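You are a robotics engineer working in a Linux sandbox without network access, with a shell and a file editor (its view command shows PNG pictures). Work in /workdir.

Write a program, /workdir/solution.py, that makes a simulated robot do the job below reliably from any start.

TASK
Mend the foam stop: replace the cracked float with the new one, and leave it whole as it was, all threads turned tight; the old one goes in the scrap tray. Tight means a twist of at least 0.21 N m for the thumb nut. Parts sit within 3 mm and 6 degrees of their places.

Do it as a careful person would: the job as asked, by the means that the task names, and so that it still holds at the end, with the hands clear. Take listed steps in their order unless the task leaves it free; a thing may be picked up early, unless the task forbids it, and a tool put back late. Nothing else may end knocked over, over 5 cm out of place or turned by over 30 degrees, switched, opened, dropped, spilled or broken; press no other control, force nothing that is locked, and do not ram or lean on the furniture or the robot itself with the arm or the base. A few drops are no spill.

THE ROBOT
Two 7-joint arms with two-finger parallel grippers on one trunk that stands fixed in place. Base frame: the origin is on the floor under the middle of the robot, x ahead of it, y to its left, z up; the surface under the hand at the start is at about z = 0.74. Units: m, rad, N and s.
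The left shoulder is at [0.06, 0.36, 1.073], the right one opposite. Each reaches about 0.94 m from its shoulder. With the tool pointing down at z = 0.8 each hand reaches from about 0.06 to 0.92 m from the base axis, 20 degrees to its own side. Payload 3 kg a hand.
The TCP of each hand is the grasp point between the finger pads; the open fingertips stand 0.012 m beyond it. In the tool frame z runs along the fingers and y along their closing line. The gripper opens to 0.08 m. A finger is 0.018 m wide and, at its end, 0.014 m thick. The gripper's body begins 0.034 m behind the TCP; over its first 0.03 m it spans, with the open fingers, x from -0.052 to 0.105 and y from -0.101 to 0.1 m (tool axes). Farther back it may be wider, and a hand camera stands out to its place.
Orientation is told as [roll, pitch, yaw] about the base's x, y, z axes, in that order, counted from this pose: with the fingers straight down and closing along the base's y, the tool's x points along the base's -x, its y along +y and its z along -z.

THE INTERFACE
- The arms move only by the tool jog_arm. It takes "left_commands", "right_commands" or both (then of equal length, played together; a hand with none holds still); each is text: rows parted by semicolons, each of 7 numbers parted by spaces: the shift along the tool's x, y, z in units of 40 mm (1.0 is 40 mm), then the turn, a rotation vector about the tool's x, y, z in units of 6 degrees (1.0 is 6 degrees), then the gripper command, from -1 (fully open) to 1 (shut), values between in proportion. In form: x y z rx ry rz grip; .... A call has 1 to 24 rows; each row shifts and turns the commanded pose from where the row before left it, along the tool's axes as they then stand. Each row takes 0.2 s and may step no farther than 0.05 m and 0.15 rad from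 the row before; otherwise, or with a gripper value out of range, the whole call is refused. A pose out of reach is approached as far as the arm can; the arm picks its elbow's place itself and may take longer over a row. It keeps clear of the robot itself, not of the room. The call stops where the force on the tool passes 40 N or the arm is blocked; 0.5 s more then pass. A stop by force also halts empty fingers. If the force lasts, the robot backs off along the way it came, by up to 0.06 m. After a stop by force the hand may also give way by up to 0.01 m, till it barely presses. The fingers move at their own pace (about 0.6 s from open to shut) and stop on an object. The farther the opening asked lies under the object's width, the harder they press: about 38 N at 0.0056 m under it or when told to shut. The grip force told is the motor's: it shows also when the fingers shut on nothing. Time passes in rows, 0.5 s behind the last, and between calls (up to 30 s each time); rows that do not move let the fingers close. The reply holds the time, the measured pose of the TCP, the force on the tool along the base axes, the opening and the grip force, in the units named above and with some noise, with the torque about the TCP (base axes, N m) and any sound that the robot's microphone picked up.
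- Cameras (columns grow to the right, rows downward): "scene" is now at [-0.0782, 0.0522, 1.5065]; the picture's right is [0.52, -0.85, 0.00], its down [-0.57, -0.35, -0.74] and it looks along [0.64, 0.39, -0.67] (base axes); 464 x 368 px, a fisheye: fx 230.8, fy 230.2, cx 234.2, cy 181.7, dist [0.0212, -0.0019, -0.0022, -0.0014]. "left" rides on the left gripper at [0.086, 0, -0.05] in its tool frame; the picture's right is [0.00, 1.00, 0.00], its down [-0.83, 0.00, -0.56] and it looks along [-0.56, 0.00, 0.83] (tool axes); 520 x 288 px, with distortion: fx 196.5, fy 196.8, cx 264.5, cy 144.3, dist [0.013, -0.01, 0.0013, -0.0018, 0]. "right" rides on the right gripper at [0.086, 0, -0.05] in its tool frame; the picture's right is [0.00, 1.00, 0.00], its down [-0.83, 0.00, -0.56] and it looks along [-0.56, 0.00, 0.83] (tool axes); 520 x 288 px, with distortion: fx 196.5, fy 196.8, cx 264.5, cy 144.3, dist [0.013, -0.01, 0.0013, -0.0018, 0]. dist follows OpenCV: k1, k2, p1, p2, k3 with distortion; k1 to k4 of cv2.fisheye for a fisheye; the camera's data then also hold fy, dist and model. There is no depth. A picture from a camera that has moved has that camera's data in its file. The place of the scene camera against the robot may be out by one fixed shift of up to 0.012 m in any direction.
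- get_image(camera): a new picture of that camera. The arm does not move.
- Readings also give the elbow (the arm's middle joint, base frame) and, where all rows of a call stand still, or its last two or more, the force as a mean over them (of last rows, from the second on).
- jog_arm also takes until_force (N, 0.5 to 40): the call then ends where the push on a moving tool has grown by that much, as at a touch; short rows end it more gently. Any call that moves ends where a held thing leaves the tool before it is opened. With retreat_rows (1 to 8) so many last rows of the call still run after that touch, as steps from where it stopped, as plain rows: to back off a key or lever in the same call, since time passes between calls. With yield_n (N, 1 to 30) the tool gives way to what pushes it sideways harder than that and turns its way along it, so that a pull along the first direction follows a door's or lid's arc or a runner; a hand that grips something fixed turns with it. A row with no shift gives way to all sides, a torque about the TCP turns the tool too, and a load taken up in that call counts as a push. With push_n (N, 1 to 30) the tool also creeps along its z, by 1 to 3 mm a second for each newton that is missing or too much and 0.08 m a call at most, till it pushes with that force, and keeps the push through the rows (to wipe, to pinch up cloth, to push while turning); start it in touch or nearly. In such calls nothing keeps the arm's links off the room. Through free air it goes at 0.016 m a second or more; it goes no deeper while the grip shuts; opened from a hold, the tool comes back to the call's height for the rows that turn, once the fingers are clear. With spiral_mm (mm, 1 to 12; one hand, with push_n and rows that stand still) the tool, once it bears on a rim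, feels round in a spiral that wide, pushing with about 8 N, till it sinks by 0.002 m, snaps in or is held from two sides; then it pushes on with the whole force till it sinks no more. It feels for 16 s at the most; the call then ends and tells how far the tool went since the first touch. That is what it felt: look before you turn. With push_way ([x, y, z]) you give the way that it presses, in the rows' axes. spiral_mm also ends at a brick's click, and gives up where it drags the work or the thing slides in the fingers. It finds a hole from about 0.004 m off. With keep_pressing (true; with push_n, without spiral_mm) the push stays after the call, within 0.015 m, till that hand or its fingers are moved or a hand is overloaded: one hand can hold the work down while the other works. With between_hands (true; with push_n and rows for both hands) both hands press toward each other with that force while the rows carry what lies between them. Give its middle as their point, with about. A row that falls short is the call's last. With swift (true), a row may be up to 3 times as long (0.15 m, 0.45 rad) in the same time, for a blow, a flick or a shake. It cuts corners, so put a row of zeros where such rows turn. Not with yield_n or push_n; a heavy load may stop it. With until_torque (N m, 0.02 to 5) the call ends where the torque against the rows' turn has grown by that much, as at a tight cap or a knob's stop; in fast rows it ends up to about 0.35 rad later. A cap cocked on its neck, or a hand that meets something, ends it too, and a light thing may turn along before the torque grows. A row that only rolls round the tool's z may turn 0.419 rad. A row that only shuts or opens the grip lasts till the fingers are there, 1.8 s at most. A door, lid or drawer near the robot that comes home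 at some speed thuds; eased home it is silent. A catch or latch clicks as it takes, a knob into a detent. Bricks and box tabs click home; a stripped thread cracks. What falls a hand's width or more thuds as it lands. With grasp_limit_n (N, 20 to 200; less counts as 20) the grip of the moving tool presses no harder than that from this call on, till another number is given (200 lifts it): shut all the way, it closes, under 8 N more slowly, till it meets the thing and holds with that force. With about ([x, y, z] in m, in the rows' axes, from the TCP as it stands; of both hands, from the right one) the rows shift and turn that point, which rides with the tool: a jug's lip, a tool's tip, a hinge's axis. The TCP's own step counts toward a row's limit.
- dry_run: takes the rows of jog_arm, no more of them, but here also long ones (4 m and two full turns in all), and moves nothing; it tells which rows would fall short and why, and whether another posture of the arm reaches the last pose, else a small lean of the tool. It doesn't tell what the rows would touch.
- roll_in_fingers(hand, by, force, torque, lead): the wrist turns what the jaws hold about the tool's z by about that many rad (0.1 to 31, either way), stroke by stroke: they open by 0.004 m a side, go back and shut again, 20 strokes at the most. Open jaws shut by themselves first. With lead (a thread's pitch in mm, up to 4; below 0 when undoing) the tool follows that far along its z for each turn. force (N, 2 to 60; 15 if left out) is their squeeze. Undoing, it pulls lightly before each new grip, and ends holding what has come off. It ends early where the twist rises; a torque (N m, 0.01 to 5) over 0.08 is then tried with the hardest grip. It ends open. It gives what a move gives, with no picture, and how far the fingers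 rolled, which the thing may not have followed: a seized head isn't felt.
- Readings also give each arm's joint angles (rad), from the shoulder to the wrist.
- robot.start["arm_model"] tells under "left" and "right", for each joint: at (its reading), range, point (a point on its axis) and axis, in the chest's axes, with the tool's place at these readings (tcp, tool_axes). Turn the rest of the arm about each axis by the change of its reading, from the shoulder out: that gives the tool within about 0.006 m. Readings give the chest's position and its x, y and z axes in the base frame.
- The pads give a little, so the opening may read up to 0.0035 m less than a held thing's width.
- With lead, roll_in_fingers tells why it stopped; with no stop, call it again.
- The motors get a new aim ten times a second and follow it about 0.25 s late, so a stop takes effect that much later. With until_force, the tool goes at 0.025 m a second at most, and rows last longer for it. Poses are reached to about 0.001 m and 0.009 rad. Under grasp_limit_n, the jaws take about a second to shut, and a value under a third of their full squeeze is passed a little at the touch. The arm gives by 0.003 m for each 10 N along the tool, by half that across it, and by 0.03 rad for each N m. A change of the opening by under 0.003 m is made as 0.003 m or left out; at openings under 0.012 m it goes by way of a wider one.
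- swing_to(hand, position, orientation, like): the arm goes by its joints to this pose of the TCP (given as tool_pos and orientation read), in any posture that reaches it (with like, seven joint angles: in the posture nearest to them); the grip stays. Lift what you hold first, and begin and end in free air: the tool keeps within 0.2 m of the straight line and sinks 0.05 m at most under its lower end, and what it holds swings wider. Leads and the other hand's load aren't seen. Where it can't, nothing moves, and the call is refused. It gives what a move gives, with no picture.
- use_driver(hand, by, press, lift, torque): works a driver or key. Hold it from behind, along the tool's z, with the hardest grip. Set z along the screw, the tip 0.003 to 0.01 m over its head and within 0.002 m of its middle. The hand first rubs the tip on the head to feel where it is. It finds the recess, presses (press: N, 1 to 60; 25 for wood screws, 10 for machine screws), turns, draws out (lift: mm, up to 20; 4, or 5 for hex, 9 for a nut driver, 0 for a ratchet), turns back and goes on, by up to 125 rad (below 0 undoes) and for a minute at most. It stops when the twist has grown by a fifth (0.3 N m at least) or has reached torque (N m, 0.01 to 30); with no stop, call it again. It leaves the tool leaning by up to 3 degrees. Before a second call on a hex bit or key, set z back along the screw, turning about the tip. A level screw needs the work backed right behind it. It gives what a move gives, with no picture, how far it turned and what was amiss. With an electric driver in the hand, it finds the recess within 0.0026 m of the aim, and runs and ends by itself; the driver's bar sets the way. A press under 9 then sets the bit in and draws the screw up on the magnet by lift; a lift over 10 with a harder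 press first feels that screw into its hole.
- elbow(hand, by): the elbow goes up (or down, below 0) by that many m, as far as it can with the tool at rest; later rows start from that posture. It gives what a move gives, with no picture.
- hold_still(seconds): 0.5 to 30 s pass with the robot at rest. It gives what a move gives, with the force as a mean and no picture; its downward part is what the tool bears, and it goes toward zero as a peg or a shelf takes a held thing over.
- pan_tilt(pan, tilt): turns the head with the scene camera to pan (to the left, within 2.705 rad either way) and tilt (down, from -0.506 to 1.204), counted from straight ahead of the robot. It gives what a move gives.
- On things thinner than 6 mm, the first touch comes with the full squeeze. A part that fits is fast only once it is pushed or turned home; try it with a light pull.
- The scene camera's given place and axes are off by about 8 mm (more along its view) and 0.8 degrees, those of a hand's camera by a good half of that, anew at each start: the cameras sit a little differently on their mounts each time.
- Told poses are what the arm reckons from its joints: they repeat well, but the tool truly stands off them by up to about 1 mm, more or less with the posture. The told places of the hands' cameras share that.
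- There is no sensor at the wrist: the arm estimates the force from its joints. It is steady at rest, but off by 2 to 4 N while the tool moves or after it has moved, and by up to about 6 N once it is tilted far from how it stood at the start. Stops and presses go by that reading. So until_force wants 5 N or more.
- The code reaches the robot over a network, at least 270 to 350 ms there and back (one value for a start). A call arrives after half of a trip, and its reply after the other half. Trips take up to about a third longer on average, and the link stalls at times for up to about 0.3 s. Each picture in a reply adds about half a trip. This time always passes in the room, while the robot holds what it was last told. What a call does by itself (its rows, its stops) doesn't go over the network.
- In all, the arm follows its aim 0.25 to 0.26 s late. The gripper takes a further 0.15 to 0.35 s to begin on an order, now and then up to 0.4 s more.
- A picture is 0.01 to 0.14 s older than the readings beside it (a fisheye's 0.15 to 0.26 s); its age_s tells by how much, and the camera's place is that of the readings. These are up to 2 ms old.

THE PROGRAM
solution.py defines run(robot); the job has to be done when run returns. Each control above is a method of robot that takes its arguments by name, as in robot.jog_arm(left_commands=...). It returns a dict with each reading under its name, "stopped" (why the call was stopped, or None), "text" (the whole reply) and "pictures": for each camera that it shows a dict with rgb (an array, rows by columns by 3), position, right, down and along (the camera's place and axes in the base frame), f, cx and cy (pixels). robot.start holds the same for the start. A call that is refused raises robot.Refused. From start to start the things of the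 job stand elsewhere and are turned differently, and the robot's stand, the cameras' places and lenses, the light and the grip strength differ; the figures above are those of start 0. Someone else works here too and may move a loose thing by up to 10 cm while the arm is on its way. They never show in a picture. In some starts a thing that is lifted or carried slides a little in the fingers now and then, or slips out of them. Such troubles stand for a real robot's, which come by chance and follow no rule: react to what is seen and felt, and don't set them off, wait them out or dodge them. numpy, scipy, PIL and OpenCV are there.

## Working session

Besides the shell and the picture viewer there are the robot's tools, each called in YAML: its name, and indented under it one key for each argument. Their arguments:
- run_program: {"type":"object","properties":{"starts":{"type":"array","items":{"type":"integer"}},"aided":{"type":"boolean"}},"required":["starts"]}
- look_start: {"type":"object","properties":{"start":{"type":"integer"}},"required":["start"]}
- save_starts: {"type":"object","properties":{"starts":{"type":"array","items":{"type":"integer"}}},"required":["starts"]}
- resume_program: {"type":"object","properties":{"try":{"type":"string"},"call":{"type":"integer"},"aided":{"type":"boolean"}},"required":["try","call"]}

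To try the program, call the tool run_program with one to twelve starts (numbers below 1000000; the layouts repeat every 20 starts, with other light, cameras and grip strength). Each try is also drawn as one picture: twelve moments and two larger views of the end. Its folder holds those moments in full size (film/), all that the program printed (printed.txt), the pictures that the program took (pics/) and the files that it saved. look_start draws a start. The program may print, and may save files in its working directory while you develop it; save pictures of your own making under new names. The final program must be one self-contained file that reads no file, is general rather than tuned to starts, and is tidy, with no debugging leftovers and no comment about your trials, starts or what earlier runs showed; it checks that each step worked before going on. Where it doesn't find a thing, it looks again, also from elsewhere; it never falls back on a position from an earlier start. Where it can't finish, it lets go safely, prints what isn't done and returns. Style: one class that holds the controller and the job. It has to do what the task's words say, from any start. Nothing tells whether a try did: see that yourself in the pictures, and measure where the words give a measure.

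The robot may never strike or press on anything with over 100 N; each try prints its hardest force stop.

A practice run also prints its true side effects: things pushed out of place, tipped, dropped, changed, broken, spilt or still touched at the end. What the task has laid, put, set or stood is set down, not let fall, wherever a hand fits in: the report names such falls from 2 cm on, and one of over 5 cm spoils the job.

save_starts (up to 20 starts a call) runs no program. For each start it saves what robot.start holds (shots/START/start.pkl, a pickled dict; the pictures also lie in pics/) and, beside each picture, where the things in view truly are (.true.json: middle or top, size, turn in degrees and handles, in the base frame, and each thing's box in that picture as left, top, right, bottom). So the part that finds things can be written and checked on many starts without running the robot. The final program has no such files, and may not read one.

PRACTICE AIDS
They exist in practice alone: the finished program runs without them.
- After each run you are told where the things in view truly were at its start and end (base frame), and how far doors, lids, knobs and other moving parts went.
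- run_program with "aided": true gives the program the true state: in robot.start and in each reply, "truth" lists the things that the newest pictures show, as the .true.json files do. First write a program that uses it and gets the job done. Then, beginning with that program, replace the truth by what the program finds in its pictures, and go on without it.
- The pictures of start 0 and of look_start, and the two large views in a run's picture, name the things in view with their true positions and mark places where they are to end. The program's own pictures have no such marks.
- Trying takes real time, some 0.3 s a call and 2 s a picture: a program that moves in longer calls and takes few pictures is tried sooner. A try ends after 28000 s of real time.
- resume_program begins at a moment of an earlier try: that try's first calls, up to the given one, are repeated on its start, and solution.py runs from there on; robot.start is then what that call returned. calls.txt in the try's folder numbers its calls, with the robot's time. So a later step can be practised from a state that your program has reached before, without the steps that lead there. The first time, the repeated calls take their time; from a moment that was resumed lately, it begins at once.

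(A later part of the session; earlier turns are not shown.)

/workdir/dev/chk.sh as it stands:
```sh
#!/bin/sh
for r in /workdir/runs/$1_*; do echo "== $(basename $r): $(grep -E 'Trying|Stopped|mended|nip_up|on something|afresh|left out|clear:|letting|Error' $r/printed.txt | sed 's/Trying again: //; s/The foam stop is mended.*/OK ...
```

run_program:
  starts: [160,161,162,163,164,165,166,167,168,169,170,176]

```text
start 160: the program ran to its end; ended at 809 s after 243 calls; force stops 0; side effects: none; picture: runs/037_start160/film.png
truly, at the start (base frame, m): new float middle [0.593, 0.144, 0.759], turned -22.0 degrees; sight tube middle [0.525, 0.1, 0.825], turned -90.0 degrees; chamber head middle [0.525, 0.1, 0.87], turned -90.0 degrees; thumb nut middle [0.525, 0.1, 0.893], turned -90.0 degrees; cracked float middle [0.525, 0.1, 0.812], turned -90.0 degrees; fob scrap top [0.669, -0.077, 0.744], turned -93.0 degrees; scrap tray middle [0.669, -0.077, 0.754], turned -93.0 degrees
truly, at the end (base frame, m): new float middle [0.526, 0.101, 0.812], turned -44.0 degrees; sight tube middle [0.526, 0.101, 0.825], turned -90.0 degrees; chamber head middle [0.525, 0.101, 0.87], turned -75.0 degrees; thumb nut middle [0.525, 0.1, 0.893], turned -143.0 degrees; cracked float middle [0.668, -0.075, 0.763], turned -87.0 degrees; fob scrap top [0.669, -0.077, 0.744], turned -93.0 degrees

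start 161: the program ran to its end; ended at 785 s after 244 calls; force stops 0; side effects: none; picture: runs/037_start161/film.png
truly, at the start (base frame, m): new float middle [0.526, 0.044, 0.759], turned 146.0 degrees; sight tube middle [0.625, 0.05, 0.825], turned -90.0 degrees; chamber head middle [0.625, 0.05, 0.87], turned -90.0 degrees; thumb nut middle [0.625, 0.05, 0.893], turned -90.0 degrees; cracked float middle [0.625, 0.05, 0.812], turned -90.0 degrees; fob scrap top [0.564, -0.214, 0.744], turned -99.0 degrees; scrap tray middle [0.564, -0.214, 0.754], turned -99.0 degrees
truly, at the end (base frame, m): new float middle [0.625, 0.05, 0.812], turned 157.0 degrees; sight tube middle [0.625, 0.05, 0.825], turned -90.0 degrees; chamber head middle [0.626, 0.05, 0.87], turned -90.0 degrees; thumb nut middle [0.625, 0.05, 0.893], turned -128.0 degrees; cracked float middle [0.571, -0.216, 0.763], turned 115.0 degrees; fob scrap top [0.564, -0.214, 0.744], turned -99.0 degrees

start 162: the program ran to its end; ended at 798 s after 247 calls; force stops 0; side effects: none; picture: runs/037_start162/film.png
truly, at the start (base frame, m): new float middle [0.758, -0.054, 0.759], turned 158.0 degrees; sight tube middle [0.625, 0.0, 0.825], turned -90.0 degrees; chamber head middle [0.625, 0.0, 0.87], turned -90.0 degrees; thumb nut middle [0.625, 0.0, 0.893], turned -90.0 degrees; cracked float middle [0.625, 0.0, 0.812], turned -90.0 degrees; fob scrap top [0.741, -0.172, 0.744], turned -73.0 degrees; leaflet middle [0.934, 0.218, 0.873], turned -71.0 degrees
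truly, at the end (base frame, m): new float middle [0.626, 0.001, 0.812], turned 140.0 degrees; sight tube middle [0.625, 0.0, 0.825], turned -101.0 degrees; chamber head middle [0.625, -0.001, 0.87], turned -105.0 degrees; thumb nut middle [0.625, 0.0, 0.893], turned -157.0 degrees; cracked float middle [0.735, -0.168, 0.763], turned -76.0 degrees; fob scrap top [0.742, -0.172, 0.744], turned -73.0 degrees

start 163: the program ran to its end; ended at 778 s after 248 calls; force stops 0; side effects: none; picture: runs/037_start163/film.png
truly, at the start (base frame, m): new float middle [0.502, -0.017, 0.759], turned 36.0 degrees; sight tube middle [0.625, -0.1, 0.825], turned -90.0 degrees; chamber head middle [0.625, -0.1, 0.87], turned -90.0 degrees; thumb nut middle [0.625, -0.1, 0.893], turned -90.0 degrees; cracked float middle [0.625, -0.1, 0.812], turned -90.0 degrees; fob scrap top [0.812, -0.202, 0.744], turned -74.0 degrees; leaflet middle [0.947, 0.29, 0.873], turned -83.0 degrees
truly, at the end (base frame, m): new float middle [0.625, -0.098, 0.812], turned 24.0 degrees; sight tube middle [0.625, -0.099, 0.825], turned -89.0 degrees; chamber head middle [0.625, -0.099, 0.87], turned -105.0 degrees; thumb nut middle [0.625, -0.1, 0.893], turned -145.0 degrees; cracked float middle [0.806, -0.199, 0.763], turned -71.0 degrees; fob scrap top [0.813, -0.202, 0.744], turned -74.0 degrees

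start 164: the program ran to its end; ended at 794 s after 233 calls; force stops 0; side effects: none; picture: runs/037_start164/film.png
truly, at the start (base frame, m): new float middle [0.406, 0.124, 0.759], turned 107.0 degrees; sight tube middle [0.525, 0.1, 0.825], turned -90.0 degrees; chamber head middle [0.525, 0.1, 0.87], turned -90.0 degrees; thumb nut middle [0.525, 0.1, 0.893], turned -90.0 degrees; cracked float middle [0.525, 0.1, 0.812], turned -90.0 degrees; fob scrap top [0.636, -0.088, 0.744], turned -102.0 degrees; scrap tray middle [0.636, -0.088, 0.754], turned -102.0 degrees; leaflet middle [0.789, 0.335, 0.873], turned -69.0 degrees
truly, at the end (base frame, m): new float middle [0.525, 0.101, 0.812], turned 111.0 degrees; sight tube middle [0.525, 0.101, 0.825], turned -72.0 degrees; chamber head middle [0.525, 0.101, 0.87], turned -105.0 degrees; thumb nut middle [0.525, 0.1, 0.893], turned -149.0 degrees; cracked float middle [0.635, -0.084, 0.763], turned -79.0 degrees; fob scrap top [0.636, -0.088, 0.744], turned -102.0 degrees

start 165: the program ran to its end; ended at 763 s after 242 calls; force stops 0; side effects: none; picture: runs/037_start165/film.png
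truly, at the start (base frame, m): new float middle [0.521, 0.212, 0.759], turned -112.0 degrees; sight tube middle [0.525, 0.05, 0.825], turned -90.0 degrees; chamber head middle [0.525, 0.05, 0.87], turned -90.0 degrees; thumb nut middle [0.525, 0.05, 0.893], turned -90.0 degrees; cracked float middle [0.525, 0.05, 0.812], turned -90.0 degrees; fob scrap top [0.523, -0.22, 0.744], turned -68.0 degrees; leaflet middle [0.786, 0.192, 0.873], turned -63.0 degrees; scrap tray middle [0.523, -0.22, 0.754], turned -68.0 degrees
truly, at the end (base frame, m): new float middle [0.525, 0.05, 0.812], turned -122.0 degrees; sight tube middle [0.526, 0.05, 0.825], turned -104.0 degrees; chamber head middle [0.525, 0.05, 0.87], turned -85.0 degrees; thumb nut middle [0.525, 0.05, 0.893], turned -140.0 degrees; cracked float middle [0.528, -0.214, 0.763], turned 170.0 degrees; fob scrap top [0.523, -0.219, 0.744], turned -68.0 degrees

start 166: the program ran to its end; ended at 846 s after 270 calls; force stops 0; side effects: none; picture: runs/037_start166/film.png
truly, at the start (base frame, m): new float middle [0.427, 0.257, 0.759], turned -119.0 degrees; sight tube middle [0.525, 0.15, 0.825], turned -90.0 degrees; chamber head middle [0.525, 0.15, 0.87], turned -90.0 degrees; thumb nut middle [0.525, 0.15, 0.893], turned -90.0 degrees; cracked float middle [0.525, 0.15, 0.812], turned -90.0 degrees; fob scrap top [0.561, -0.041, 0.744], turned -64.0 degrees; scrap tray middle [0.561, -0.041, 0.754], turned -64.0 degrees
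truly, at the end (base frame, m): new float middle [0.526, 0.149, 0.812], turned -131.0 degrees; sight tube middle [0.526, 0.15, 0.825], turned -103.0 degrees; chamber head middle [0.526, 0.15, 0.87], turned -76.0 degrees; thumb nut middle [0.525, 0.15, 0.893], turned -107.0 degrees; cracked float middle [0.561, -0.04, 0.76], turned -73.0 degrees; fob scrap top [0.561, -0.041, 0.744], turned -64.0 degrees

start 167: the program ran to its end; ended at 805 s after 247 calls; force stops 0; side effects: none; picture: runs/037_start167/film.png
truly, at the start (base frame, m): new float middle [0.619, 0.286, 0.759], turned -152.0 degrees; sight tube middle [0.625, 0.1, 0.825], turned -90.0 degrees; chamber head middle [0.625, 0.1, 0.87], turned -90.0 degrees; thumb nut middle [0.625, 0.1, 0.893], turned -90.0 degrees; cracked float middle [0.625, 0.1, 0.812], turned -90.0 degrees; fob scrap top [0.747, 0.016, 0.744], turned -97.0 degrees
truly, at the end (base frame, m): new float middle [0.625, 0.099, 0.812], turned 41.0 degrees; sight tube middle [0.625, 0.1, 0.825], turned -75.0 degrees; chamber head middle [0.625, 0.1, 0.87], turned -90.0 degrees; thumb nut middle [0.625, 0.1, 0.893], turned -137.0 degrees; cracked float middle [0.74, 0.017, 0.763], turned -70.0 degrees; fob scrap top [0.747, 0.016, 0.744], turned -97.0 degrees

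start 168: the program ran to its end; ended at 818 s after 262 calls; force stops 0; side effects: none; picture: runs/037_start168/film.png
truly, at the start (base frame, m): new float middle [0.514, 0.033, 0.759], turned 84.0 degrees; sight tube middle [0.625, 0.1, 0.825], turned -90.0 degrees; chamber head middle [0.625, 0.1, 0.87], turned -90.0 degrees; thumb nut middle [0.625, 0.1, 0.893], turned -90.0 degrees; cracked float middle [0.625, 0.1, 0.812], turned -90.0 degrees; fob scrap top [0.695, -0.059, 0.744], turned -78.0 degrees; scrap tray middle [0.695, -0.059, 0.754], turned -78.0 degrees
truly, at the end (base frame, m): new float middle [0.625, 0.102, 0.812], turned 97.0 degrees; sight tube middle [0.625, 0.101, 0.825], turned -62.0 degrees; chamber head middle [0.626, 0.1, 0.87], turned -85.0 degrees; thumb nut middle [0.625, 0.1, 0.893], turned -137.0 degrees; cracked float middle [0.693, -0.059, 0.763], turned -89.0 degrees; fob scrap top [0.695, -0.059, 0.744], turned -78.0 degrees

start 169: the program ran to its end; ended at 813 s after 247 calls; force stops 0; side effects: none; picture: runs/037_start169/film.png
truly, at the start (base frame, m): new float middle [0.421, 0.225, 0.759], turned -87.0 degrees; sight tube middle [0.525, 0.15, 0.825], turned -90.0 degrees; chamber head middle [0.525, 0.15, 0.87], turned -90.0 degrees; thumb nut middle [0.525, 0.15, 0.893], turned -90.0 degrees; cracked float middle [0.525, 0.15, 0.812], turned -90.0 degrees; fob scrap top [0.488, -0.101, 0.744], turned -80.0 degrees; scrap tray middle [0.488, -0.101, 0.754], turned -80.0 degrees
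truly, at the end (base frame, m): new float middle [0.524, 0.15, 0.812], turned -97.0 degrees; sight tube middle [0.525, 0.15, 0.825], turned -90.0 degrees; chamber head middle [0.526, 0.149, 0.87], turned -90.0 degrees; thumb nut middle [0.525, 0.15, 0.893], turned -107.0 degrees; cracked float middle [0.495, -0.101, 0.763], turned 119.0 degrees; fob scrap top [0.488, -0.101, 0.744], turned -80.0 degrees

start 170: the program ran to its end; ended at 913 s after 302 calls; force stops 0; side effects: none; picture: runs/037_start170/film.png
truly, at the start (base frame, m): new float middle [0.675, 0.224, 0.759], turned 122.0 degrees; sight tube middle [0.575, 0.05, 0.825], turned -90.0 degrees; chamber head middle [0.575, 0.05, 0.87], turned -90.0 degrees; thumb nut middle [0.575, 0.05, 0.893], turned -90.0 degrees; cracked float middle [0.575, 0.05, 0.812], turned -90.0 degrees; fob scrap top [0.577, -0.184, 0.744], turned -124.0 degrees; scrap tray middle [0.577, -0.184, 0.754], turned -124.0 degrees
truly, at the end (base frame, m): new float middle [0.574, 0.049, 0.812], turned 134.0 degrees; sight tube middle [0.575, 0.051, 0.825], turned -90.0 degrees; chamber head middle [0.575, 0.051, 0.87], turned -90.0 degrees; thumb nut middle [0.575, 0.05, 0.893], turned 156.0 degrees; cracked float middle [0.574, -0.179, 0.763], turned -95.0 degrees; fob scrap top [0.577, -0.184, 0.744], turned -124.0 degrees

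start 176: the program ran to its end; ended at 915 s after 313 calls; force stops 0; side effects: none; picture: runs/037_start176/film.png
truly, at the start (base frame, m): new float middle [0.548, 0.025, 0.759], turned -114.0 degrees; sight tube middle [0.675, 0.05, 0.825], turned -90.0 degrees; chamber head middle [0.675, 0.05, 0.87], turned -90.0 degrees; thumb nut middle [0.675, 0.05, 0.893], turned -90.0 degrees; cracked float middle [0.675, 0.05, 0.812], turned -90.0 degrees; fob scrap top [0.634, -0.172, 0.744], turned -116.0 degrees; scrap tray middle [0.634, -0.172, 0.754], turned -116.0 degrees
truly, at the end (base frame, m): new float middle [0.674, 0.049, 0.812], turned -105.0 degrees; sight tube middle [0.675, 0.05, 0.825], turned -90.0 degrees; chamber head middle [0.674, 0.05, 0.87], turned -90.0 degrees; thumb nut middle [0.675, 0.05, 0.893], turned 145.0 degrees; cracked float middle [0.627, -0.168, 0.763], turned -91.0 degrees; fob scrap top [0.634, -0.172, 0.744], turned -116.0 degrees
```

```bash
cd /workdir/dev && ./chk.sh 037
```

```text
== 037_start160: nip right: 0.650|OK|
== 037_start161: nip right: 0.540|OK|
== 037_start162: nip right: 0.593|OK|
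== 037_start163: nip right: 0.207|nip right: 0.447|OK|
== 037_start164: nip right: 0.393|OK|
== 037_start165: the chamber head is not seen where it was.|nip right: 0.563|OK|
== 037_start166: the cracked float SLIP.|nip left: 0.590|OK|
== 037_start167: nip left: 0.500|OK|
== 037_start168: the sight tube SLIP.|the chamber head SLIP.|nip left: 0.643|OK|
== 037_start169: nip left: 0.527|OK|
== 037_start170: the thumb nut SLIP.|nip right: 0.507|OK|
== 037_start176: the thumb nut SLIP.|the fingers have not got the new float.|nip left: 0.390|OK|
```

```bash
cd /workdir/dev; diff main.py main_034.py && echo same; grep -B12 -A26 'have not got' ../runs/037_start176/printed.txt | cut -c1-220; echo; sed -n '/=== step 10/,$p' ../runs/037_start163/printed.txt | grep -v '^$' | cut -c1-200
```

```text
same
[129 t=413] release 
[132 t=418]   confirm right old: sc 0.6 [ 0.6274 -0.1679  0.7588] ax [0. 0. 1.] sure True
[132 t=418] search scrap tray
[133 t=418]   choose a place to look from: right [ 0.5824 -0.1267  0.9589  0.      0.3     2.4114] cost [0.05] of 42
[136 t=422]   spot_tray : [ 0.633  -0.172   0.7392] 66
=== step 6 at call 136
[136 t=422] pick new True
[137 t=422]   choose the new float: right [0.5489 0.0259 0.7651 0.     0.87   2.5008] cost [0.54] of 113
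[140 t=427]   confirm right new: sc 0.82 [0.5488 0.0247 0.7582] ax [0. 0. 1.] sure True
[142 t=433]   lower right: by 0.0845 touched False z 0.7652 F [-0.3, 3.8, 0.5]
[143 t=433]   confirm right new: sc 0.68 [0.5494 0.0244 0.7581] ax [0. 0. 1.] sure True
[144 t=435]   close_jaws right: 0.0310 -> 0.0335 0.1 N
Trying again: the fingers have not got the new float.
[144 t=435] recover 
[147 t=442] search new float
[148 t=442]   choose a place to look from: right [0.495  0.0652 0.9589 0.     0.3    2.4984] cost [0.02] of 42
[151 t=445] pick new True
[154 t=453]   choose the new float: left [ 0.5477  0.026   0.7652  0.      0.87   -2.6949] cost [1.85] of 115
[157 t=460]   confirm left new: sc 0.72 [0.5474 0.0253 0.7583] ax [0. 0. 1.] sure True
[159 t=467]   lower left: by 0.0845 touched False z 0.7650 F [-1.9, -2.4, 2.6]
[160 t=467]   confirm left new: sc 0.74 [0.5474 0.0252 0.7582] ax [0. 0. 1.] sure True
[161 t=469]   close_jaws left: 0.0310 -> 0.0331 16.4 N
[163 t=471]   inspect : new sc 0.64 0.69 c [-4.5235  0.      4.1687] ax [ 0.7637 -0.     -0.6456]
[163 t=471] put_on_rod 
[164 t=471]   choose the rod: left [ 0.6745  0.0496  0.8177  0.      0.87   -2.5618] cost [0.09] of 21
[167 t=477]   inspect : new sc 0.64 0.67 c [-4.4786  0.      4.028 ] ax [ 0.7637 -0.     -0.6456]
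[170 t=490]   lower left: by 0.1341 touched True z 0.8174 F [-2.1, -1.5, 1.7]
[171 t=490]   inspect : new sc 0.6 0.61 c [-5.0802  0.      4.5289] ax [ 0.7637 -0.     -0.6456]
[171 t=490] release 
[174 t=495]   confirm left new: sc 0.67 [0.6741 0.0489 0.8138] ax [0. 0. 1.] sure True
=== step 7 at call 174
[174 t=495] pick tube True
[175 t=495]   choose the sight tube: left [ 0.7078  0.224   0.804   0.      0.87   -2.3013] cost [0.5] of 162
[178 t=499]   confirm left tube: sc 0.73 [0.7079 0.2241 0.7805] ax [0. 0. 1.] sure True
[180 t=504]   lower left: by 0.0844 touched False z 0.8045 F [-2.6, -0.4, 1.8]
[181 t=504]   confirm left tube: sc 0.66 [0.7076 0.2238 0.7799] ax [0. 0. 1.] sure True
[182 t=507]   close_jaws left: 0.0476 -> 0.0499 21.1 N
[184 t=509]   inspect : tube sc 0.56 0.65 c [-19.1114   0.      16.0855] ax [ 0.7617  0.     -0.6479]
[184 t=509] put_on_rod 

=== step 10 at call 208
[208 t=543] tighten 
[209 t=543]   choose the thumb nut: right [ 0.6255 -0.1005  0.9039  0.      0.      2.001 ] cost [0.04] of 42
[212 t=551]   lower right: by 0.0852 touched False z 0.9042 F [-0.1, -1.2, 1.9]
   [215 t=710] roll_in_fingers stopped: the twist at the wrist rose to the torque asked for
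[217 t=716]   close_jaws right: 0.0000 -> 0.0317 38.1 N
[222 t=723]   twists right: [0.32, 0.22, 0.23, 0.2, 0.33] grip 35.6
[226 t=729]   twists right: [0.15, 0.12, -0.01] grip 0.0
[226 t=729]   nip_up right: 0.207
[228 t=731] tighten 
[229 t=731]   choose the thumb nut: right [ 0.6255 -0.1005  0.897   0.      0.      0.692 ] cost [0.04] of 42
[232 t=738]   lower right: by 0.0848 touched False z 0.8969 F [0.4, 0.5, 2.9]
   [233 t=753] roll_in_fingers stopped: the twist at the wrist rose to the torque asked for
[235 t=757]   close_jaws right: 0.0000 -> 0.0317 38.2 N
[240 t=765]   twists right: [0.63, 0.44, 0.48, 0.2, 0.26] grip 37.9
[244 t=770]   twists right: [0.14, 0.03, 0.04] grip 0.0
[244 t=770]   nip_up right: 0.447
The foam stop is mended, and the cracked float lies in the scrap tray.
[246 t=772] clear_hands 
[246 t=772] recover 
```

```bash
cd /workdir/dev; sed -n '/=== step 10/,$p' ../runs/035_start154/printed.txt | grep -v '^$' | cut -c1-200; sed -n '212,231p' ../runs/035_start154/calls.txt
```

```text
=== step 10 at call 209
[209 t=556] tighten 
[210 t=556]   choose the thumb nut: right [ 0.5747 -0.0502  0.9047  0.      0.      2.1126] cost [0.02] of 42
[213 t=564]   lower right: by 0.0850 touched False z 0.9050 F [-2.4, -1.1, -0.2]
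   [216 t=733] roll_in_fingers stopped: the twist at the wrist rose to the torque asked for
[218 t=736]   close_jaws right: 0.0000 -> 0.0318 31.9 N
[223 t=744]   twists right: [0.24, 0.37, 0.2, 0.15, 0.59] grip 32.0
[227 t=750]   twists right: [0.24, 0.13, 0.04] grip 0.1
[227 t=750]   nip_up right: 0.263
The foam stop is mended, and the cracked float lies in the scrap tray.
[229 t=752] clear_hands 
[229 t=752] recover 
212 559.5 s jog_arm
213 564.0 s jog_arm
214 631.8 s roll_in_fingers
215 696.6 s roll_in_fingers
216 732.6 s roll_in_fingers
217 733.8 s jog_arm
218 735.8 s jog_arm
219 737.7 s jog_arm
220 739.1 s jog_arm
221 741.0 s jog_arm
222 742.5 s jog_arm
223 744.0 s jog_arm
224 745.4 s jog_arm
225 747.0 s jog_arm
226 748.5 s jog_arm
227 750.0 s jog_arm
228 751.8 s jog_arm
229 752.2 s get_image
230 754.2 s jog_arm
231 758.0 s jog_arm
```

```bash
cd /workdir/dev; cat > loosen.py <<'E'
import numpy as np
def run(robot):
    s = robot.start
    hand = min(('left', 'right'), key=lambda h: s[h + '_tool_pos'][2])
    def jog(deg, grip, **k):
        return robot.jog_arm(**{hand + '_commands': f'0 0 0 0 0 {deg / 6:.4f} {grip}; 0 0 0 0 0 0 {grip}; 0 0 0 0 0 0 {grip}'}, **k)
    def yaw(r):
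        return [t['yaw'] for t in r.get('truth') or [] if t['name'] == 'thumb nut']
    robot.get_image(camera=hand)
    N = 26
    base = [jog(-2, -0.25)[hand + '_ft_torque'][2] for _ in range(N)]
    for _ in range(4): jog(2 * N / 4 , -0.25) if 2 * N / 4 < 24 else None
    jog(0, 1, grasp_limit_n=38); robot.hold_still(seconds=1.5)
    for i in range(N):
        r = jog(-2, 1)
        t = r[hand + '_ft_torque'][2]
        print(f"hand {np.degrees(r[hand + '_orientation'][2]):7.1f} Tz {t:5.2f} empty {base[i]:5.2f} diff {t - base[i]:5.2f} nut {yaw(r)} grip {r[hand + '_grasp_force']}")
E
cp loosen.py ../solution.py
```

```text
(no output)
```

resume_program:
  try: "035_start154"
  call: 227
  aided: true

```text
start 154: the program ran to its end; ended at 837 s after 59 calls; force stops 0; side effects: fob knob is still touched; picture: runs/038_start154/film.png
truly, at the start (base frame, m): new float middle [0.484, 0.222, 0.759], turned -40.0 degrees; sight tube middle [0.575, -0.05, 0.825], turned -90.0 degrees; chamber head middle [0.575, -0.05, 0.87], turned -90.0 degrees; thumb nut middle [0.575, -0.05, 0.893], turned -90.0 degrees; cracked float middle [0.575, -0.05, 0.812], turned -90.0 degrees; fob scrap top [0.704, -0.236, 0.744], turned -120.0 degrees; scrap tray middle [0.704, -0.236, 0.754], turned -120.0 degrees
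truly, at the end (base frame, m): new float middle [0.574, -0.049, 0.812], turned -78.0 degrees; sight tube middle [0.575, -0.05, 0.825], turned -76.0 degrees; chamber head middle [0.575, -0.049, 0.87], turned -90.0 degrees; thumb nut middle [0.575, -0.05, 0.893], turned -97.0 degrees; cracked float middle [0.7, -0.234, 0.763], turned -65.0 degrees; fob scrap top [0.704, -0.236, 0.744], turned -120.0 degrees; scrap tray middle [0.704, -0.236, 0.754], turned -120.0 degrees; leaflet middle [0.872, 0.261, 0.873], turned -96.0 degrees
hand    47.3 Tz -0.09 empty  0.09 diff -0.18 nut [-135.0] grip 32.4
hand    49.7 Tz -0.08 empty  0.13 diff -0.21 nut [-135.0] grip 32.2
hand    51.6 Tz -0.32 empty  0.08 diff -0.40 nut [-135.0] grip 32.1
hand    53.5 Tz  0.03 empty  0.11 diff -0.08 nut [-134.0] grip 32.6
hand    55.6 Tz -0.08 empty  0.11 diff -0.19 nut [-134.0] grip 32.5
hand    57.8 Tz -0.04 empty  0.06 diff -0.10 nut [-134.0] grip 32.2
hand    59.4 Tz  0.14 empty  0.06 diff  0.08 nut [-134.0] grip 32.5
hand    61.2 Tz -0.02 empty  0.11 diff -0.13 nut [-133.0] grip 32.1
hand    63.4 Tz -0.06 empty  0.03 diff -0.09 nut [-131.0] grip 31.7
hand    65.4 Tz  0.07 empty -0.02 diff  0.09 nut [-129.0] grip 31.3
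hand    67.5 Tz -0.09 empty -0.12 diff  0.03 nut [-127.0] grip 31.6
hand    69.4 Tz -0.07 empty -0.01 diff -0.06 nut [-125.0] grip 31.9
hand    71.2 Tz  0.02 empty  0.09 diff -0.07 nut [-123.0] grip 31.9
hand    73.5 Tz  0.07 empty  0.09 diff -0.02 nut [-121.0] grip 32.0
hand    75.3 Tz  0.10 empty  0.05 diff  0.05 nut [-119.0] grip 32.1
hand    77.6 Tz  0.05 empty -0.05 diff  0.10 nut [-117.0] grip 32.1
hand    79.5 Tz  0.09 empty  0.00 diff  0.09 nut [-115.0] grip 31.9
hand    81.6 Tz  0.00 empty -0.03 diff  0.03 nut [-113.0] grip 31.9
hand    83.5 Tz  0.02 empty -0.02 diff  0.04 nut [-111.0] grip 32.3
hand    85.7 Tz  0.03 empty -0.02 diff  0.05 nut [-109.0] grip 31.9
hand    87.8 Tz -0.02 empty  0.02 diff -0.04 nut [-107.0] grip 31.9
hand    89.8 Tz  0.00 empty  0.11 diff -0.11 nut [-105.0] grip 32.1
hand    91.7 Tz  0.00 empty  0.03 diff -0.03 nut [-103.0] grip 31.8
hand    93.8 Tz -0.02 empty  0.01 diff -0.03 nut [-101.0] grip 32.3
hand    95.8 Tz -0.02 empty  0.10 diff -0.12 nut [-99.0] grip 31.9
hand    97.7 Tz -0.12 empty  0.07 diff -0.19 nut [-97.0] grip 32.1
```

```bash
cd /workdir; cat runs/038_start154/printed.txt
```

```text
hand    47.3 Tz -0.09 empty  0.09 diff -0.18 nut [-135.0] grip 32.4
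hand    49.7 Tz -0.08 empty  0.13 diff -0.21 nut [-135.0] grip 32.2
hand    51.6 Tz -0.32 empty  0.08 diff -0.40 nut [-135.0] grip 32.1
hand    53.5 Tz  0.03 empty  0.11 diff -0.08 nut [-134.0] grip 32.6
hand    55.6 Tz -0.08 empty  0.11 diff -0.19 nut [-134.0] grip 32.5
hand    57.8 Tz -0.04 empty  0.06 diff -0.10 nut [-134.0] grip 32.2
hand    59.4 Tz  0.14 empty  0.06 diff  0.08 nut [-134.0] grip 32.5
hand    61.2 Tz -0.02 empty  0.11 diff -0.13 nut [-133.0] grip 32.1
hand    63.4 Tz -0.06 empty  0.03 diff -0.09 nut [-131.0] grip 31.7
hand    65.4 Tz  0.07 empty -0.02 diff  0.09 nut [-129.0] grip 31.3
hand    67.5 Tz -0.09 empty -0.12 diff  0.03 nut [-127.0] grip 31.6
hand    69.4 Tz -0.07 empty -0.01 diff -0.06 nut [-125.0] grip 31.9
hand    71.2 Tz  0.02 empty  0.09 diff -0.07 nut [-123.0] grip 31.9
hand    73.5 Tz  0.07 empty  0.09 diff -0.02 nut [-121.0] grip 32.0
hand    75.3 Tz  0.10 empty  0.05 diff  0.05 nut [-119.0] grip 32.1
hand    77.6 Tz  0.05 empty -0.05 diff  0.10 nut [-117.0] grip 32.1
hand    79.5 Tz  0.09 empty  0.00 diff  0.09 nut [-115.0] grip 31.9
hand    81.6 Tz  0.00 empty -0.03 diff  0.03 nut [-113.0] grip 31.9
hand    83.5 Tz  0.02 empty -0.02 diff  0.04 nut [-111.0] grip 32.3
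hand    85.7 Tz  0.03 empty -0.02 diff  0.05 nut [-109.0] grip 31.9
hand    87.8 Tz -0.02 empty  0.02 diff -0.04 nut [-107.0] grip 31.9
hand    89.8 Tz  0.00 empty  0.11 diff -0.11 nut [-105.0] grip 32.1
hand    91.7 Tz  0.00 empty  0.03 diff -0.03 nut [-103.0] grip 31.8
hand    93.8 Tz -0.02 empty  0.01 diff -0.03 nut [-101.0] grip 32.3
hand    95.8 Tz -0.02 empty  0.10 diff -0.12 nut [-99.0] grip 31.9
hand    97.7 Tz -0.12 empty  0.07 diff -0.19 nut [-97.0] grip 32.1
```

```bash
cd /workdir/dev; sed -n '/=== step 2/,/=== step 3/p' ../runs/035_start154/printed.txt | cut -c1-200; sed -n '36,52p' ../runs/035_start154/calls.txt
cat > loosen.py <<'E'
import numpy as np
def run(robot):
    s = robot.start
    hand = min(('left', 'right'), key=lambda h: s[h + '_tool_pos'][2])
    def jog(deg, grip, n=1, **k):
        return robot.jog_arm(**{hand + '_commands': '; '.join([f'0 0 0 0 0 {deg / 6 / n:.4f} {grip}'] * n)}, **k)
    def nut(r):
        return [(t['yaw'], t['centre'][2]) for t in r.get('truth') or [] if t['name'] == 'thumb nut']
    def show(tag, r):
        print(f"{tag} t {r['time_s']} hand {np.degrees(r[hand + '_orientation'][2]):7.1f} z {r[hand + '_tool_pos'][2]} Tz {r[hand + '_ft_torque'][2]:5.2f} nut {nut(r)} op {r[hand + '_opening']} grip {r[hand + '_grasp_force']} {r['stopped']}")
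    show('start', robot.get_image(camera=hand))
    jog(0, 1, grasp_limit_n=38); show('closed', robot.hold_still(seconds=1.5))
    for limit in (0.15, 0.21, 0.21, 0.3, 0.3, 0.4, 0.4, 0.5, 0.6, 0.6):
        r = jog(-4, 1, 8, until_torque=limit); show(f'undo limit {limit}', r)
    for limit in [0.15] * 8 + [0.21] * 4 + [0.3] * 4 + [0.4] * 4 + [0.6] * 4 + [0.8] * 8:
        r = jog(4, 1, 8, until_torque=limit); show(f'do up limit {limit}', r)
E
cp loosen.py ../solution.py
```

```text
=== step 2 at call 46
[46 t=63] pick nut False
[47 t=63]   choose the thumb nut: right [ 0.5747 -0.0502  0.8971  0.      0.      2.3744] cost [0.95] of 42
[51 t=81]   lower right: by 0.0849 touched False z 0.8972 F [-0.4, -2.7, -0.3]
[51 t=81] unscrew right
   [54 t=268] roll_in_fingers stopped: it has come off its thread and is still held
[55 t=269]   close_jaws right: 0.0298 -> 0.0313 19.6 N
[57 t=271]   inspect : nut sc 0.4 0.38 c [ 0.0077 -0.      3.4992] ax [-0.002  0.    -1.   ]
[57 t=271] put_aside 
[58 t=271]   choose a free place for the thumb nut: right [ 0.519  -0.238   0.753   0.      0.      2.0924] cost [1.12] of 309
[61 t=281]   inspect : nut sc 0.79 0.71 c [ 0.0106 -0.      4.3619] ax [-0.002  0.    -1.   ]
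[62 t=286]   lower right: by 0.0471 touched True z 0.7526 F [-0.8, -1.2, -0.7]
[63 t=286]   inspect : nut sc 0.81 0.7 c [ 0.0151 -0.      3.7773] ax [-0.002  0.    -1.   ]
[63 t=286] release 
[66 t=290]   confirm right nut: sc 0.87 [ 0.5191 -0.2397  0.7489] ax [0. 0. 1.] sure True
=== step 3 at call 66
36 49.6 s dry_run
37 53.9 s jog_arm
38 55.0 s jog_arm
39 55.4 s get_image
40 55.9 s dry_run
41 59.0 s jog_arm
42 59.3 s get_image
43 59.9 s dry_run
44 60.9 s jog_arm
45 63.4 s jog_arm
46 63.8 s get_image
47 71.9 s dry_run
48 73.5 s jog_arm
49 75.9 s jog_arm
50 77.0 s jog_arm
51 81.2 s jog_arm
52 146.7 s roll_in_fingers
```

resume_program:
  try: "035_start154"
  call: 227
  aided: true

```text
start 154: the program crashed; ended at 751 s after 1 calls; force stops 0; side effects: none; picture: runs/039_start154/film.png
truly, at the start (base frame, m): new float middle [0.484, 0.222, 0.759], turned -40.0 degrees; sight tube middle [0.575, -0.05, 0.825], turned -90.0 degrees; chamber head middle [0.575, -0.05, 0.87], turned -90.0 degrees; thumb nut middle [0.575, -0.05, 0.893], turned -90.0 degrees; cracked float middle [0.575, -0.05, 0.812], turned -90.0 degrees; fob scrap top [0.704, -0.236, 0.744], turned -120.0 degrees; scrap tray middle [0.704, -0.236, 0.754], turned -120.0 degrees
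truly, at the end (base frame, m): new float middle [0.574, -0.049, 0.812], turned -78.0 degrees; sight tube middle [0.575, -0.05, 0.825], turned -76.0 degrees; chamber head middle [0.575, -0.049, 0.87], turned -90.0 degrees; thumb nut middle [0.575, -0.05, 0.893], turned -135.0 degrees; cracked float middle [0.7, -0.234, 0.763], turned -65.0 degrees; fob scrap top [0.704, -0.236, 0.744], turned -120.0 degrees; scrap tray middle [0.704, -0.236, 0.754], turned -120.0 degrees; leaflet middle [0.872, 0.261, 0.873], turned -96.0 degrees
Traceback (most recent call last):
  File "solution.py", line 11, in run
    show('start', robot.get_image(camera=hand))
    ~~~~^^^^^^^^^^^^^^^^^^^^^^^^^^^^^^^^^^^^^^^
  File "solution.py", line 10, in show
    print(f"{tag} t {r['time_s']} hand {np.degrees(r[hand + '_orientation'][2]):7.1f} z {r[hand + '_tool_pos'][2]} Tz {r[hand + '_ft_torque'][2]:5.2f} nut {nut(r)} op {r[hand + '_opening']} grip {r[hand + '_grasp_force']} {r['stopped']}")
                     ~^^^^^^^^^^
KeyError: 'time_s'
```

```bash
cd /workdir/dev; sed -i "s/show('start', robot.get_image(camera=hand))/robot.get_image(camera=hand)/" loosen.py; cp loosen.py ../solution.py
```

```text
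(no output)
```

resume_program:
  try: "035_start154"
  call: 227
  aided: true

```text
start 154: the program ran to its end; ended at 847 s after 45 calls; force stops 0; side effects: fob knob is still touched; picture: runs/040_start154/film.png
truly, at the start (base frame, m): new float middle [0.484, 0.222, 0.759], turned -40.0 degrees; sight tube middle [0.575, -0.05, 0.825], turned -90.0 degrees; chamber head middle [0.575, -0.05, 0.87], turned -90.0 degrees; thumb nut middle [0.575, -0.05, 0.893], turned -90.0 degrees; cracked float middle [0.575, -0.05, 0.812], turned -90.0 degrees; fob scrap top [0.704, -0.236, 0.744], turned -120.0 degrees; scrap tray middle [0.704, -0.236, 0.754], turned -120.0 degrees
truly, at the end (base frame, m): new float middle [0.574, -0.049, 0.812], turned -78.0 degrees; sight tube middle [0.575, -0.05, 0.825], turned -76.0 degrees; chamber head middle [0.575, -0.049, 0.87], turned -90.0 degrees; thumb nut middle [0.575, -0.05, 0.893], turned -148.0 degrees; cracked float middle [0.7, -0.234, 0.763], turned -65.0 degrees; fob scrap top [0.704, -0.236, 0.744], turned -120.0 degrees; scrap tray middle [0.704, -0.236, 0.754], turned -120.0 degrees; leaflet middle [0.872, 0.261, 0.873], turned -96.0 degrees
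manded pose is now the measured one
do up limit 0.3 t 797.2 hand    68.2 z 0.8978 Tz  0.23 nut [(-126.0, 0.893)] op 0.0311 grip 31.8 stopped in row 4 (right hand): the torque grew by the amount asked; the commanded pose is now the measured one
do up limit 0.3 t 798.7 hand    67.7 z 0.8978 Tz  0.13 nut [(-127.0, 0.893)] op 0.0311 grip 31.7 stopped in row 4 (right hand): the torque grew by the amount asked; the commanded pose is now the measured one
do up limit 0.3 t 800.2 hand    67.3 z 0.8978 Tz  0.03 nut [(-127.0, 0.893)] op 0.0311 grip 31.9 stopped in row 4 (right hand): the torque grew by the amount asked; the commanded pose is now the measured one
do up limit 0.3 t 801.7 hand    67.0 z 0.8978 Tz  0.12 nut [(-128.0, 0.893)] op 0.0311 grip 32.0 stopped in row 4 (right hand): the torque grew by the amount asked; the commanded pose is now the measured one
do up limit 0.4 t 805.3 hand    63.8 z 0.8978 Tz  0.22 nut [(-131.0, 0.893)] op 0.0311 grip 32.4 None
do up limit 0.4 t 807.8 hand    59.9 z 0.8978 Tz  0.44 nut [(-134.0, 0.893)] op 0.0311 grip 31.9 None
do up limit 0.4 t 811.0 hand    55.9 z 0.8977 Tz  0.54 nut [(-137.0, 0.893)] op 0.0311 grip 31.6 None
do up limit 0.4 t 813.5 hand    52.0 z 0.8977 Tz  0.97 nut [(-141.0, 0.893)] op 0.0311 grip 31.8 None
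do up limit 0.6 t 816.0 hand    48.2 z 0.8977 Tz  0.83 nut [(-142.0, 0.893)] op 0.0314 grip 31.8 None
do up limit 0.6 t 818.8 hand    44.0 z 0.8977 Tz  0.67 nut [(-143.0, 0.893)] op 0.0317 grip 31.7 None
do up limit 0.6 t 822.1 hand    39.7 z 0.8977 Tz  0.39 nut [(-143.0, 0.893)] op 0.0319 grip 32.0 None
do up limit 0.6 t 824.5 hand    35.9 z 0.8977 Tz  0.20 nut [(-144.0, 0.893)] op 0.0319 grip 31.8 None
do up limit 0.8 t 827.0 hand    31.8 z 0.8977 Tz  0.20 nut [(-144.0, 0.893)] op 0.0318 grip 31.5 None
do up limit 0.8 t 829.5 hand    27.5 z 0.8977 Tz  0.10 nut [(-144.0, 0.893)] op 0.0316 grip 32.4 None
do up limit 0.8 t 831.9 hand    23.5 z 0.8977 Tz  0.04 nut [(-144.0, 0.893)] op 0.0312 grip 31.4 None
do up limit 0.8 t 835.2 hand    20.0 z 0.8976 Tz  0.40 nut [(-145.0, 0.893)] op 0.0311 grip 32.3 None
do up limit 0.8 t 839.2 hand    16.2 z 0.8977 Tz  0.55 nut [(-146.0, 0.893)] op 0.0312 grip 32.0 None
do up limit 0.8 t 841.7 hand    12.0 z 0.8977 Tz  0.70 nut [(-147.0, 0.893)] op 0.0314 grip 32.2 None
do up limit 0.8 t 844.1 hand     7.9 z 0.8977 Tz  0.55 nut [(-147.0, 0.893)] op 0.0318 grip 32.4 None
do up limit 0.8 t 846.6 hand     3.9 z 0.8977 Tz  0.44 nut [(-148.0, 0.893)] op 0.0319 grip 31.6 None
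```

resume_program:
  try: "035_start154"
  call: 51
  aided: true

```text
start 154: the program ran to its end; ended at 203 s after 45 calls; force stops 0; side effects: fob knob is still touched; picture: runs/041_start154/film.png
truly, at the start (base frame, m): new float middle [0.484, 0.222, 0.759], turned -40.0 degrees; sight tube middle [0.575, -0.05, 0.825], turned -90.0 degrees; chamber head middle [0.575, -0.05, 0.87], turned -90.0 degrees; thumb nut middle [0.575, -0.05, 0.893], turned -90.0 degrees; cracked float middle [0.575, -0.05, 0.812], turned -90.0 degrees; fob scrap top [0.704, -0.236, 0.744], turned -120.0 degrees; scrap tray middle [0.704, -0.236, 0.754], turned -120.0 degrees
truly, at the end (base frame, m): new float middle [0.484, 0.222, 0.759], turned -40.0 degrees; sight tube middle [0.575, -0.05, 0.825], turned -90.0 degrees; chamber head middle [0.575, -0.05, 0.87], turned -90.0 degrees; thumb nut middle [0.575, -0.05, 0.893], turned -128.0 degrees; cracked float middle [0.575, -0.05, 0.812], turned -90.0 degrees; fob scrap top [0.704, -0.236, 0.744], turned -120.0 degrees; scrap tray middle [0.704, -0.236, 0.754], turned -120.0 degrees; leaflet middle [0.872, 0.261, 0.873], turned -96.0 degrees
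0 nut [(-85.0, 0.893)] op 0.0311 grip 31.8 None
do up limit 0.21 t 140.0 hand   136.4 z 0.8972 Tz  0.13 nut [(-89.0, 0.893)] op 0.0311 grip 32.0 None
do up limit 0.21 t 143.7 hand   132.5 z 0.8972 Tz  0.24 nut [(-93.0, 0.893)] op 0.0311 grip 32.0 None
do up limit 0.21 t 146.9 hand   128.5 z 0.8972 Tz  0.25 nut [(-97.0, 0.893)] op 0.0311 grip 32.2 None
do up limit 0.3 t 149.4 hand   124.4 z 0.8972 Tz  0.30 nut [(-101.0, 0.893)] op 0.0311 grip 31.6 None
do up limit 0.3 t 152.7 hand   120.6 z 0.8972 Tz  0.40 nut [(-104.0, 0.893)] op 0.0311 grip 31.7 None
do up limit 0.3 t 155.1 hand   116.7 z 0.8973 Tz  0.20 nut [(-108.0, 0.893)] op 0.0311 grip 32.0 None
do up limit 0.3 t 158.8 hand   112.7 z 0.8973 Tz  0.05 nut [(-111.0, 0.893)] op 0.0311 grip 31.9 None
do up limit 0.4 t 161.2 hand   108.9 z 0.8973 Tz  0.20 nut [(-114.0, 0.893)] op 0.0311 grip 31.8 None
do up limit 0.4 t 164.9 hand   104.7 z 0.8973 Tz  0.17 nut [(-118.0, 0.893)] op 0.0312 grip 31.7 None
do up limit 0.4 t 168.1 hand   100.9 z 0.8973 Tz  0.35 nut [(-120.0, 0.893)] op 0.0313 grip 32.6 None
do up limit 0.4 t 169.6 hand   100.1 z 0.8974 Tz  0.06 nut [(-121.0, 0.893)] op 0.0314 grip 31.9 stopped in row 3 (right hand): the torque grew by the amount asked; the commanded pose is now the measured one
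do up limit 0.6 t 173.3 hand    97.1 z 0.8974 Tz  0.42 nut [(-122.0, 0.893)] op 0.0314 grip 31.8 None
do up limit 0.6 t 176.6 hand    93.0 z 0.8974 Tz  0.25 nut [(-122.0, 0.893)] op 0.0318 grip 31.9 None
do up limit 0.6 t 179.4 hand    88.6 z 0.8974 Tz  0.27 nut [(-123.0, 0.893)] op 0.0319 grip 32.3 None
do up limit 0.6 t 181.9 hand    84.6 z 0.8974 Tz  0.19 nut [(-123.0, 0.893)] op 0.0319 grip 32.1 None
do up limit 0.8 t 184.4 hand    80.8 z 0.8974 Tz  0.24 nut [(-123.0, 0.893)] op 0.0317 grip 31.5 None
do up limit 0.8 t 186.8 hand    76.6 z 0.8974 Tz  0.14 nut [(-124.0, 0.893)] op 0.0314 grip 31.6 None
do up limit 0.8 t 189.3 hand    72.7 z 0.8974 Tz  0.41 nut [(-124.0, 0.893)] op 0.0311 grip 31.8 None
do up limit 0.8 t 193.0 hand    69.2 z 0.8975 Tz  0.69 nut [(-124.0, 0.893)] op 0.0311 grip 31.6 None
do up limit 0.8 t 195.4 hand    65.4 z 0.8976 Tz  0.72 nut [(-126.0, 0.893)] op 0.0312 grip 31.8 None
do up limit 0.8 t 197.9 hand    61.1 z 0.8976 Tz  0.49 nut [(-127.0, 0.893)] op 0.0316 grip 32.4 None
do up limit 0.8 t 200.4 hand    57.0 z 0.8976 Tz  0.37 nut [(-128.0, 0.893)] op 0.0318 grip 31.8 None
do up limit 0.8 t 202.9 hand    52.8 z 0.8976 Tz  0.30 nut [(-128.0, 0.893)] op 0.0319 grip 32.2 None
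```

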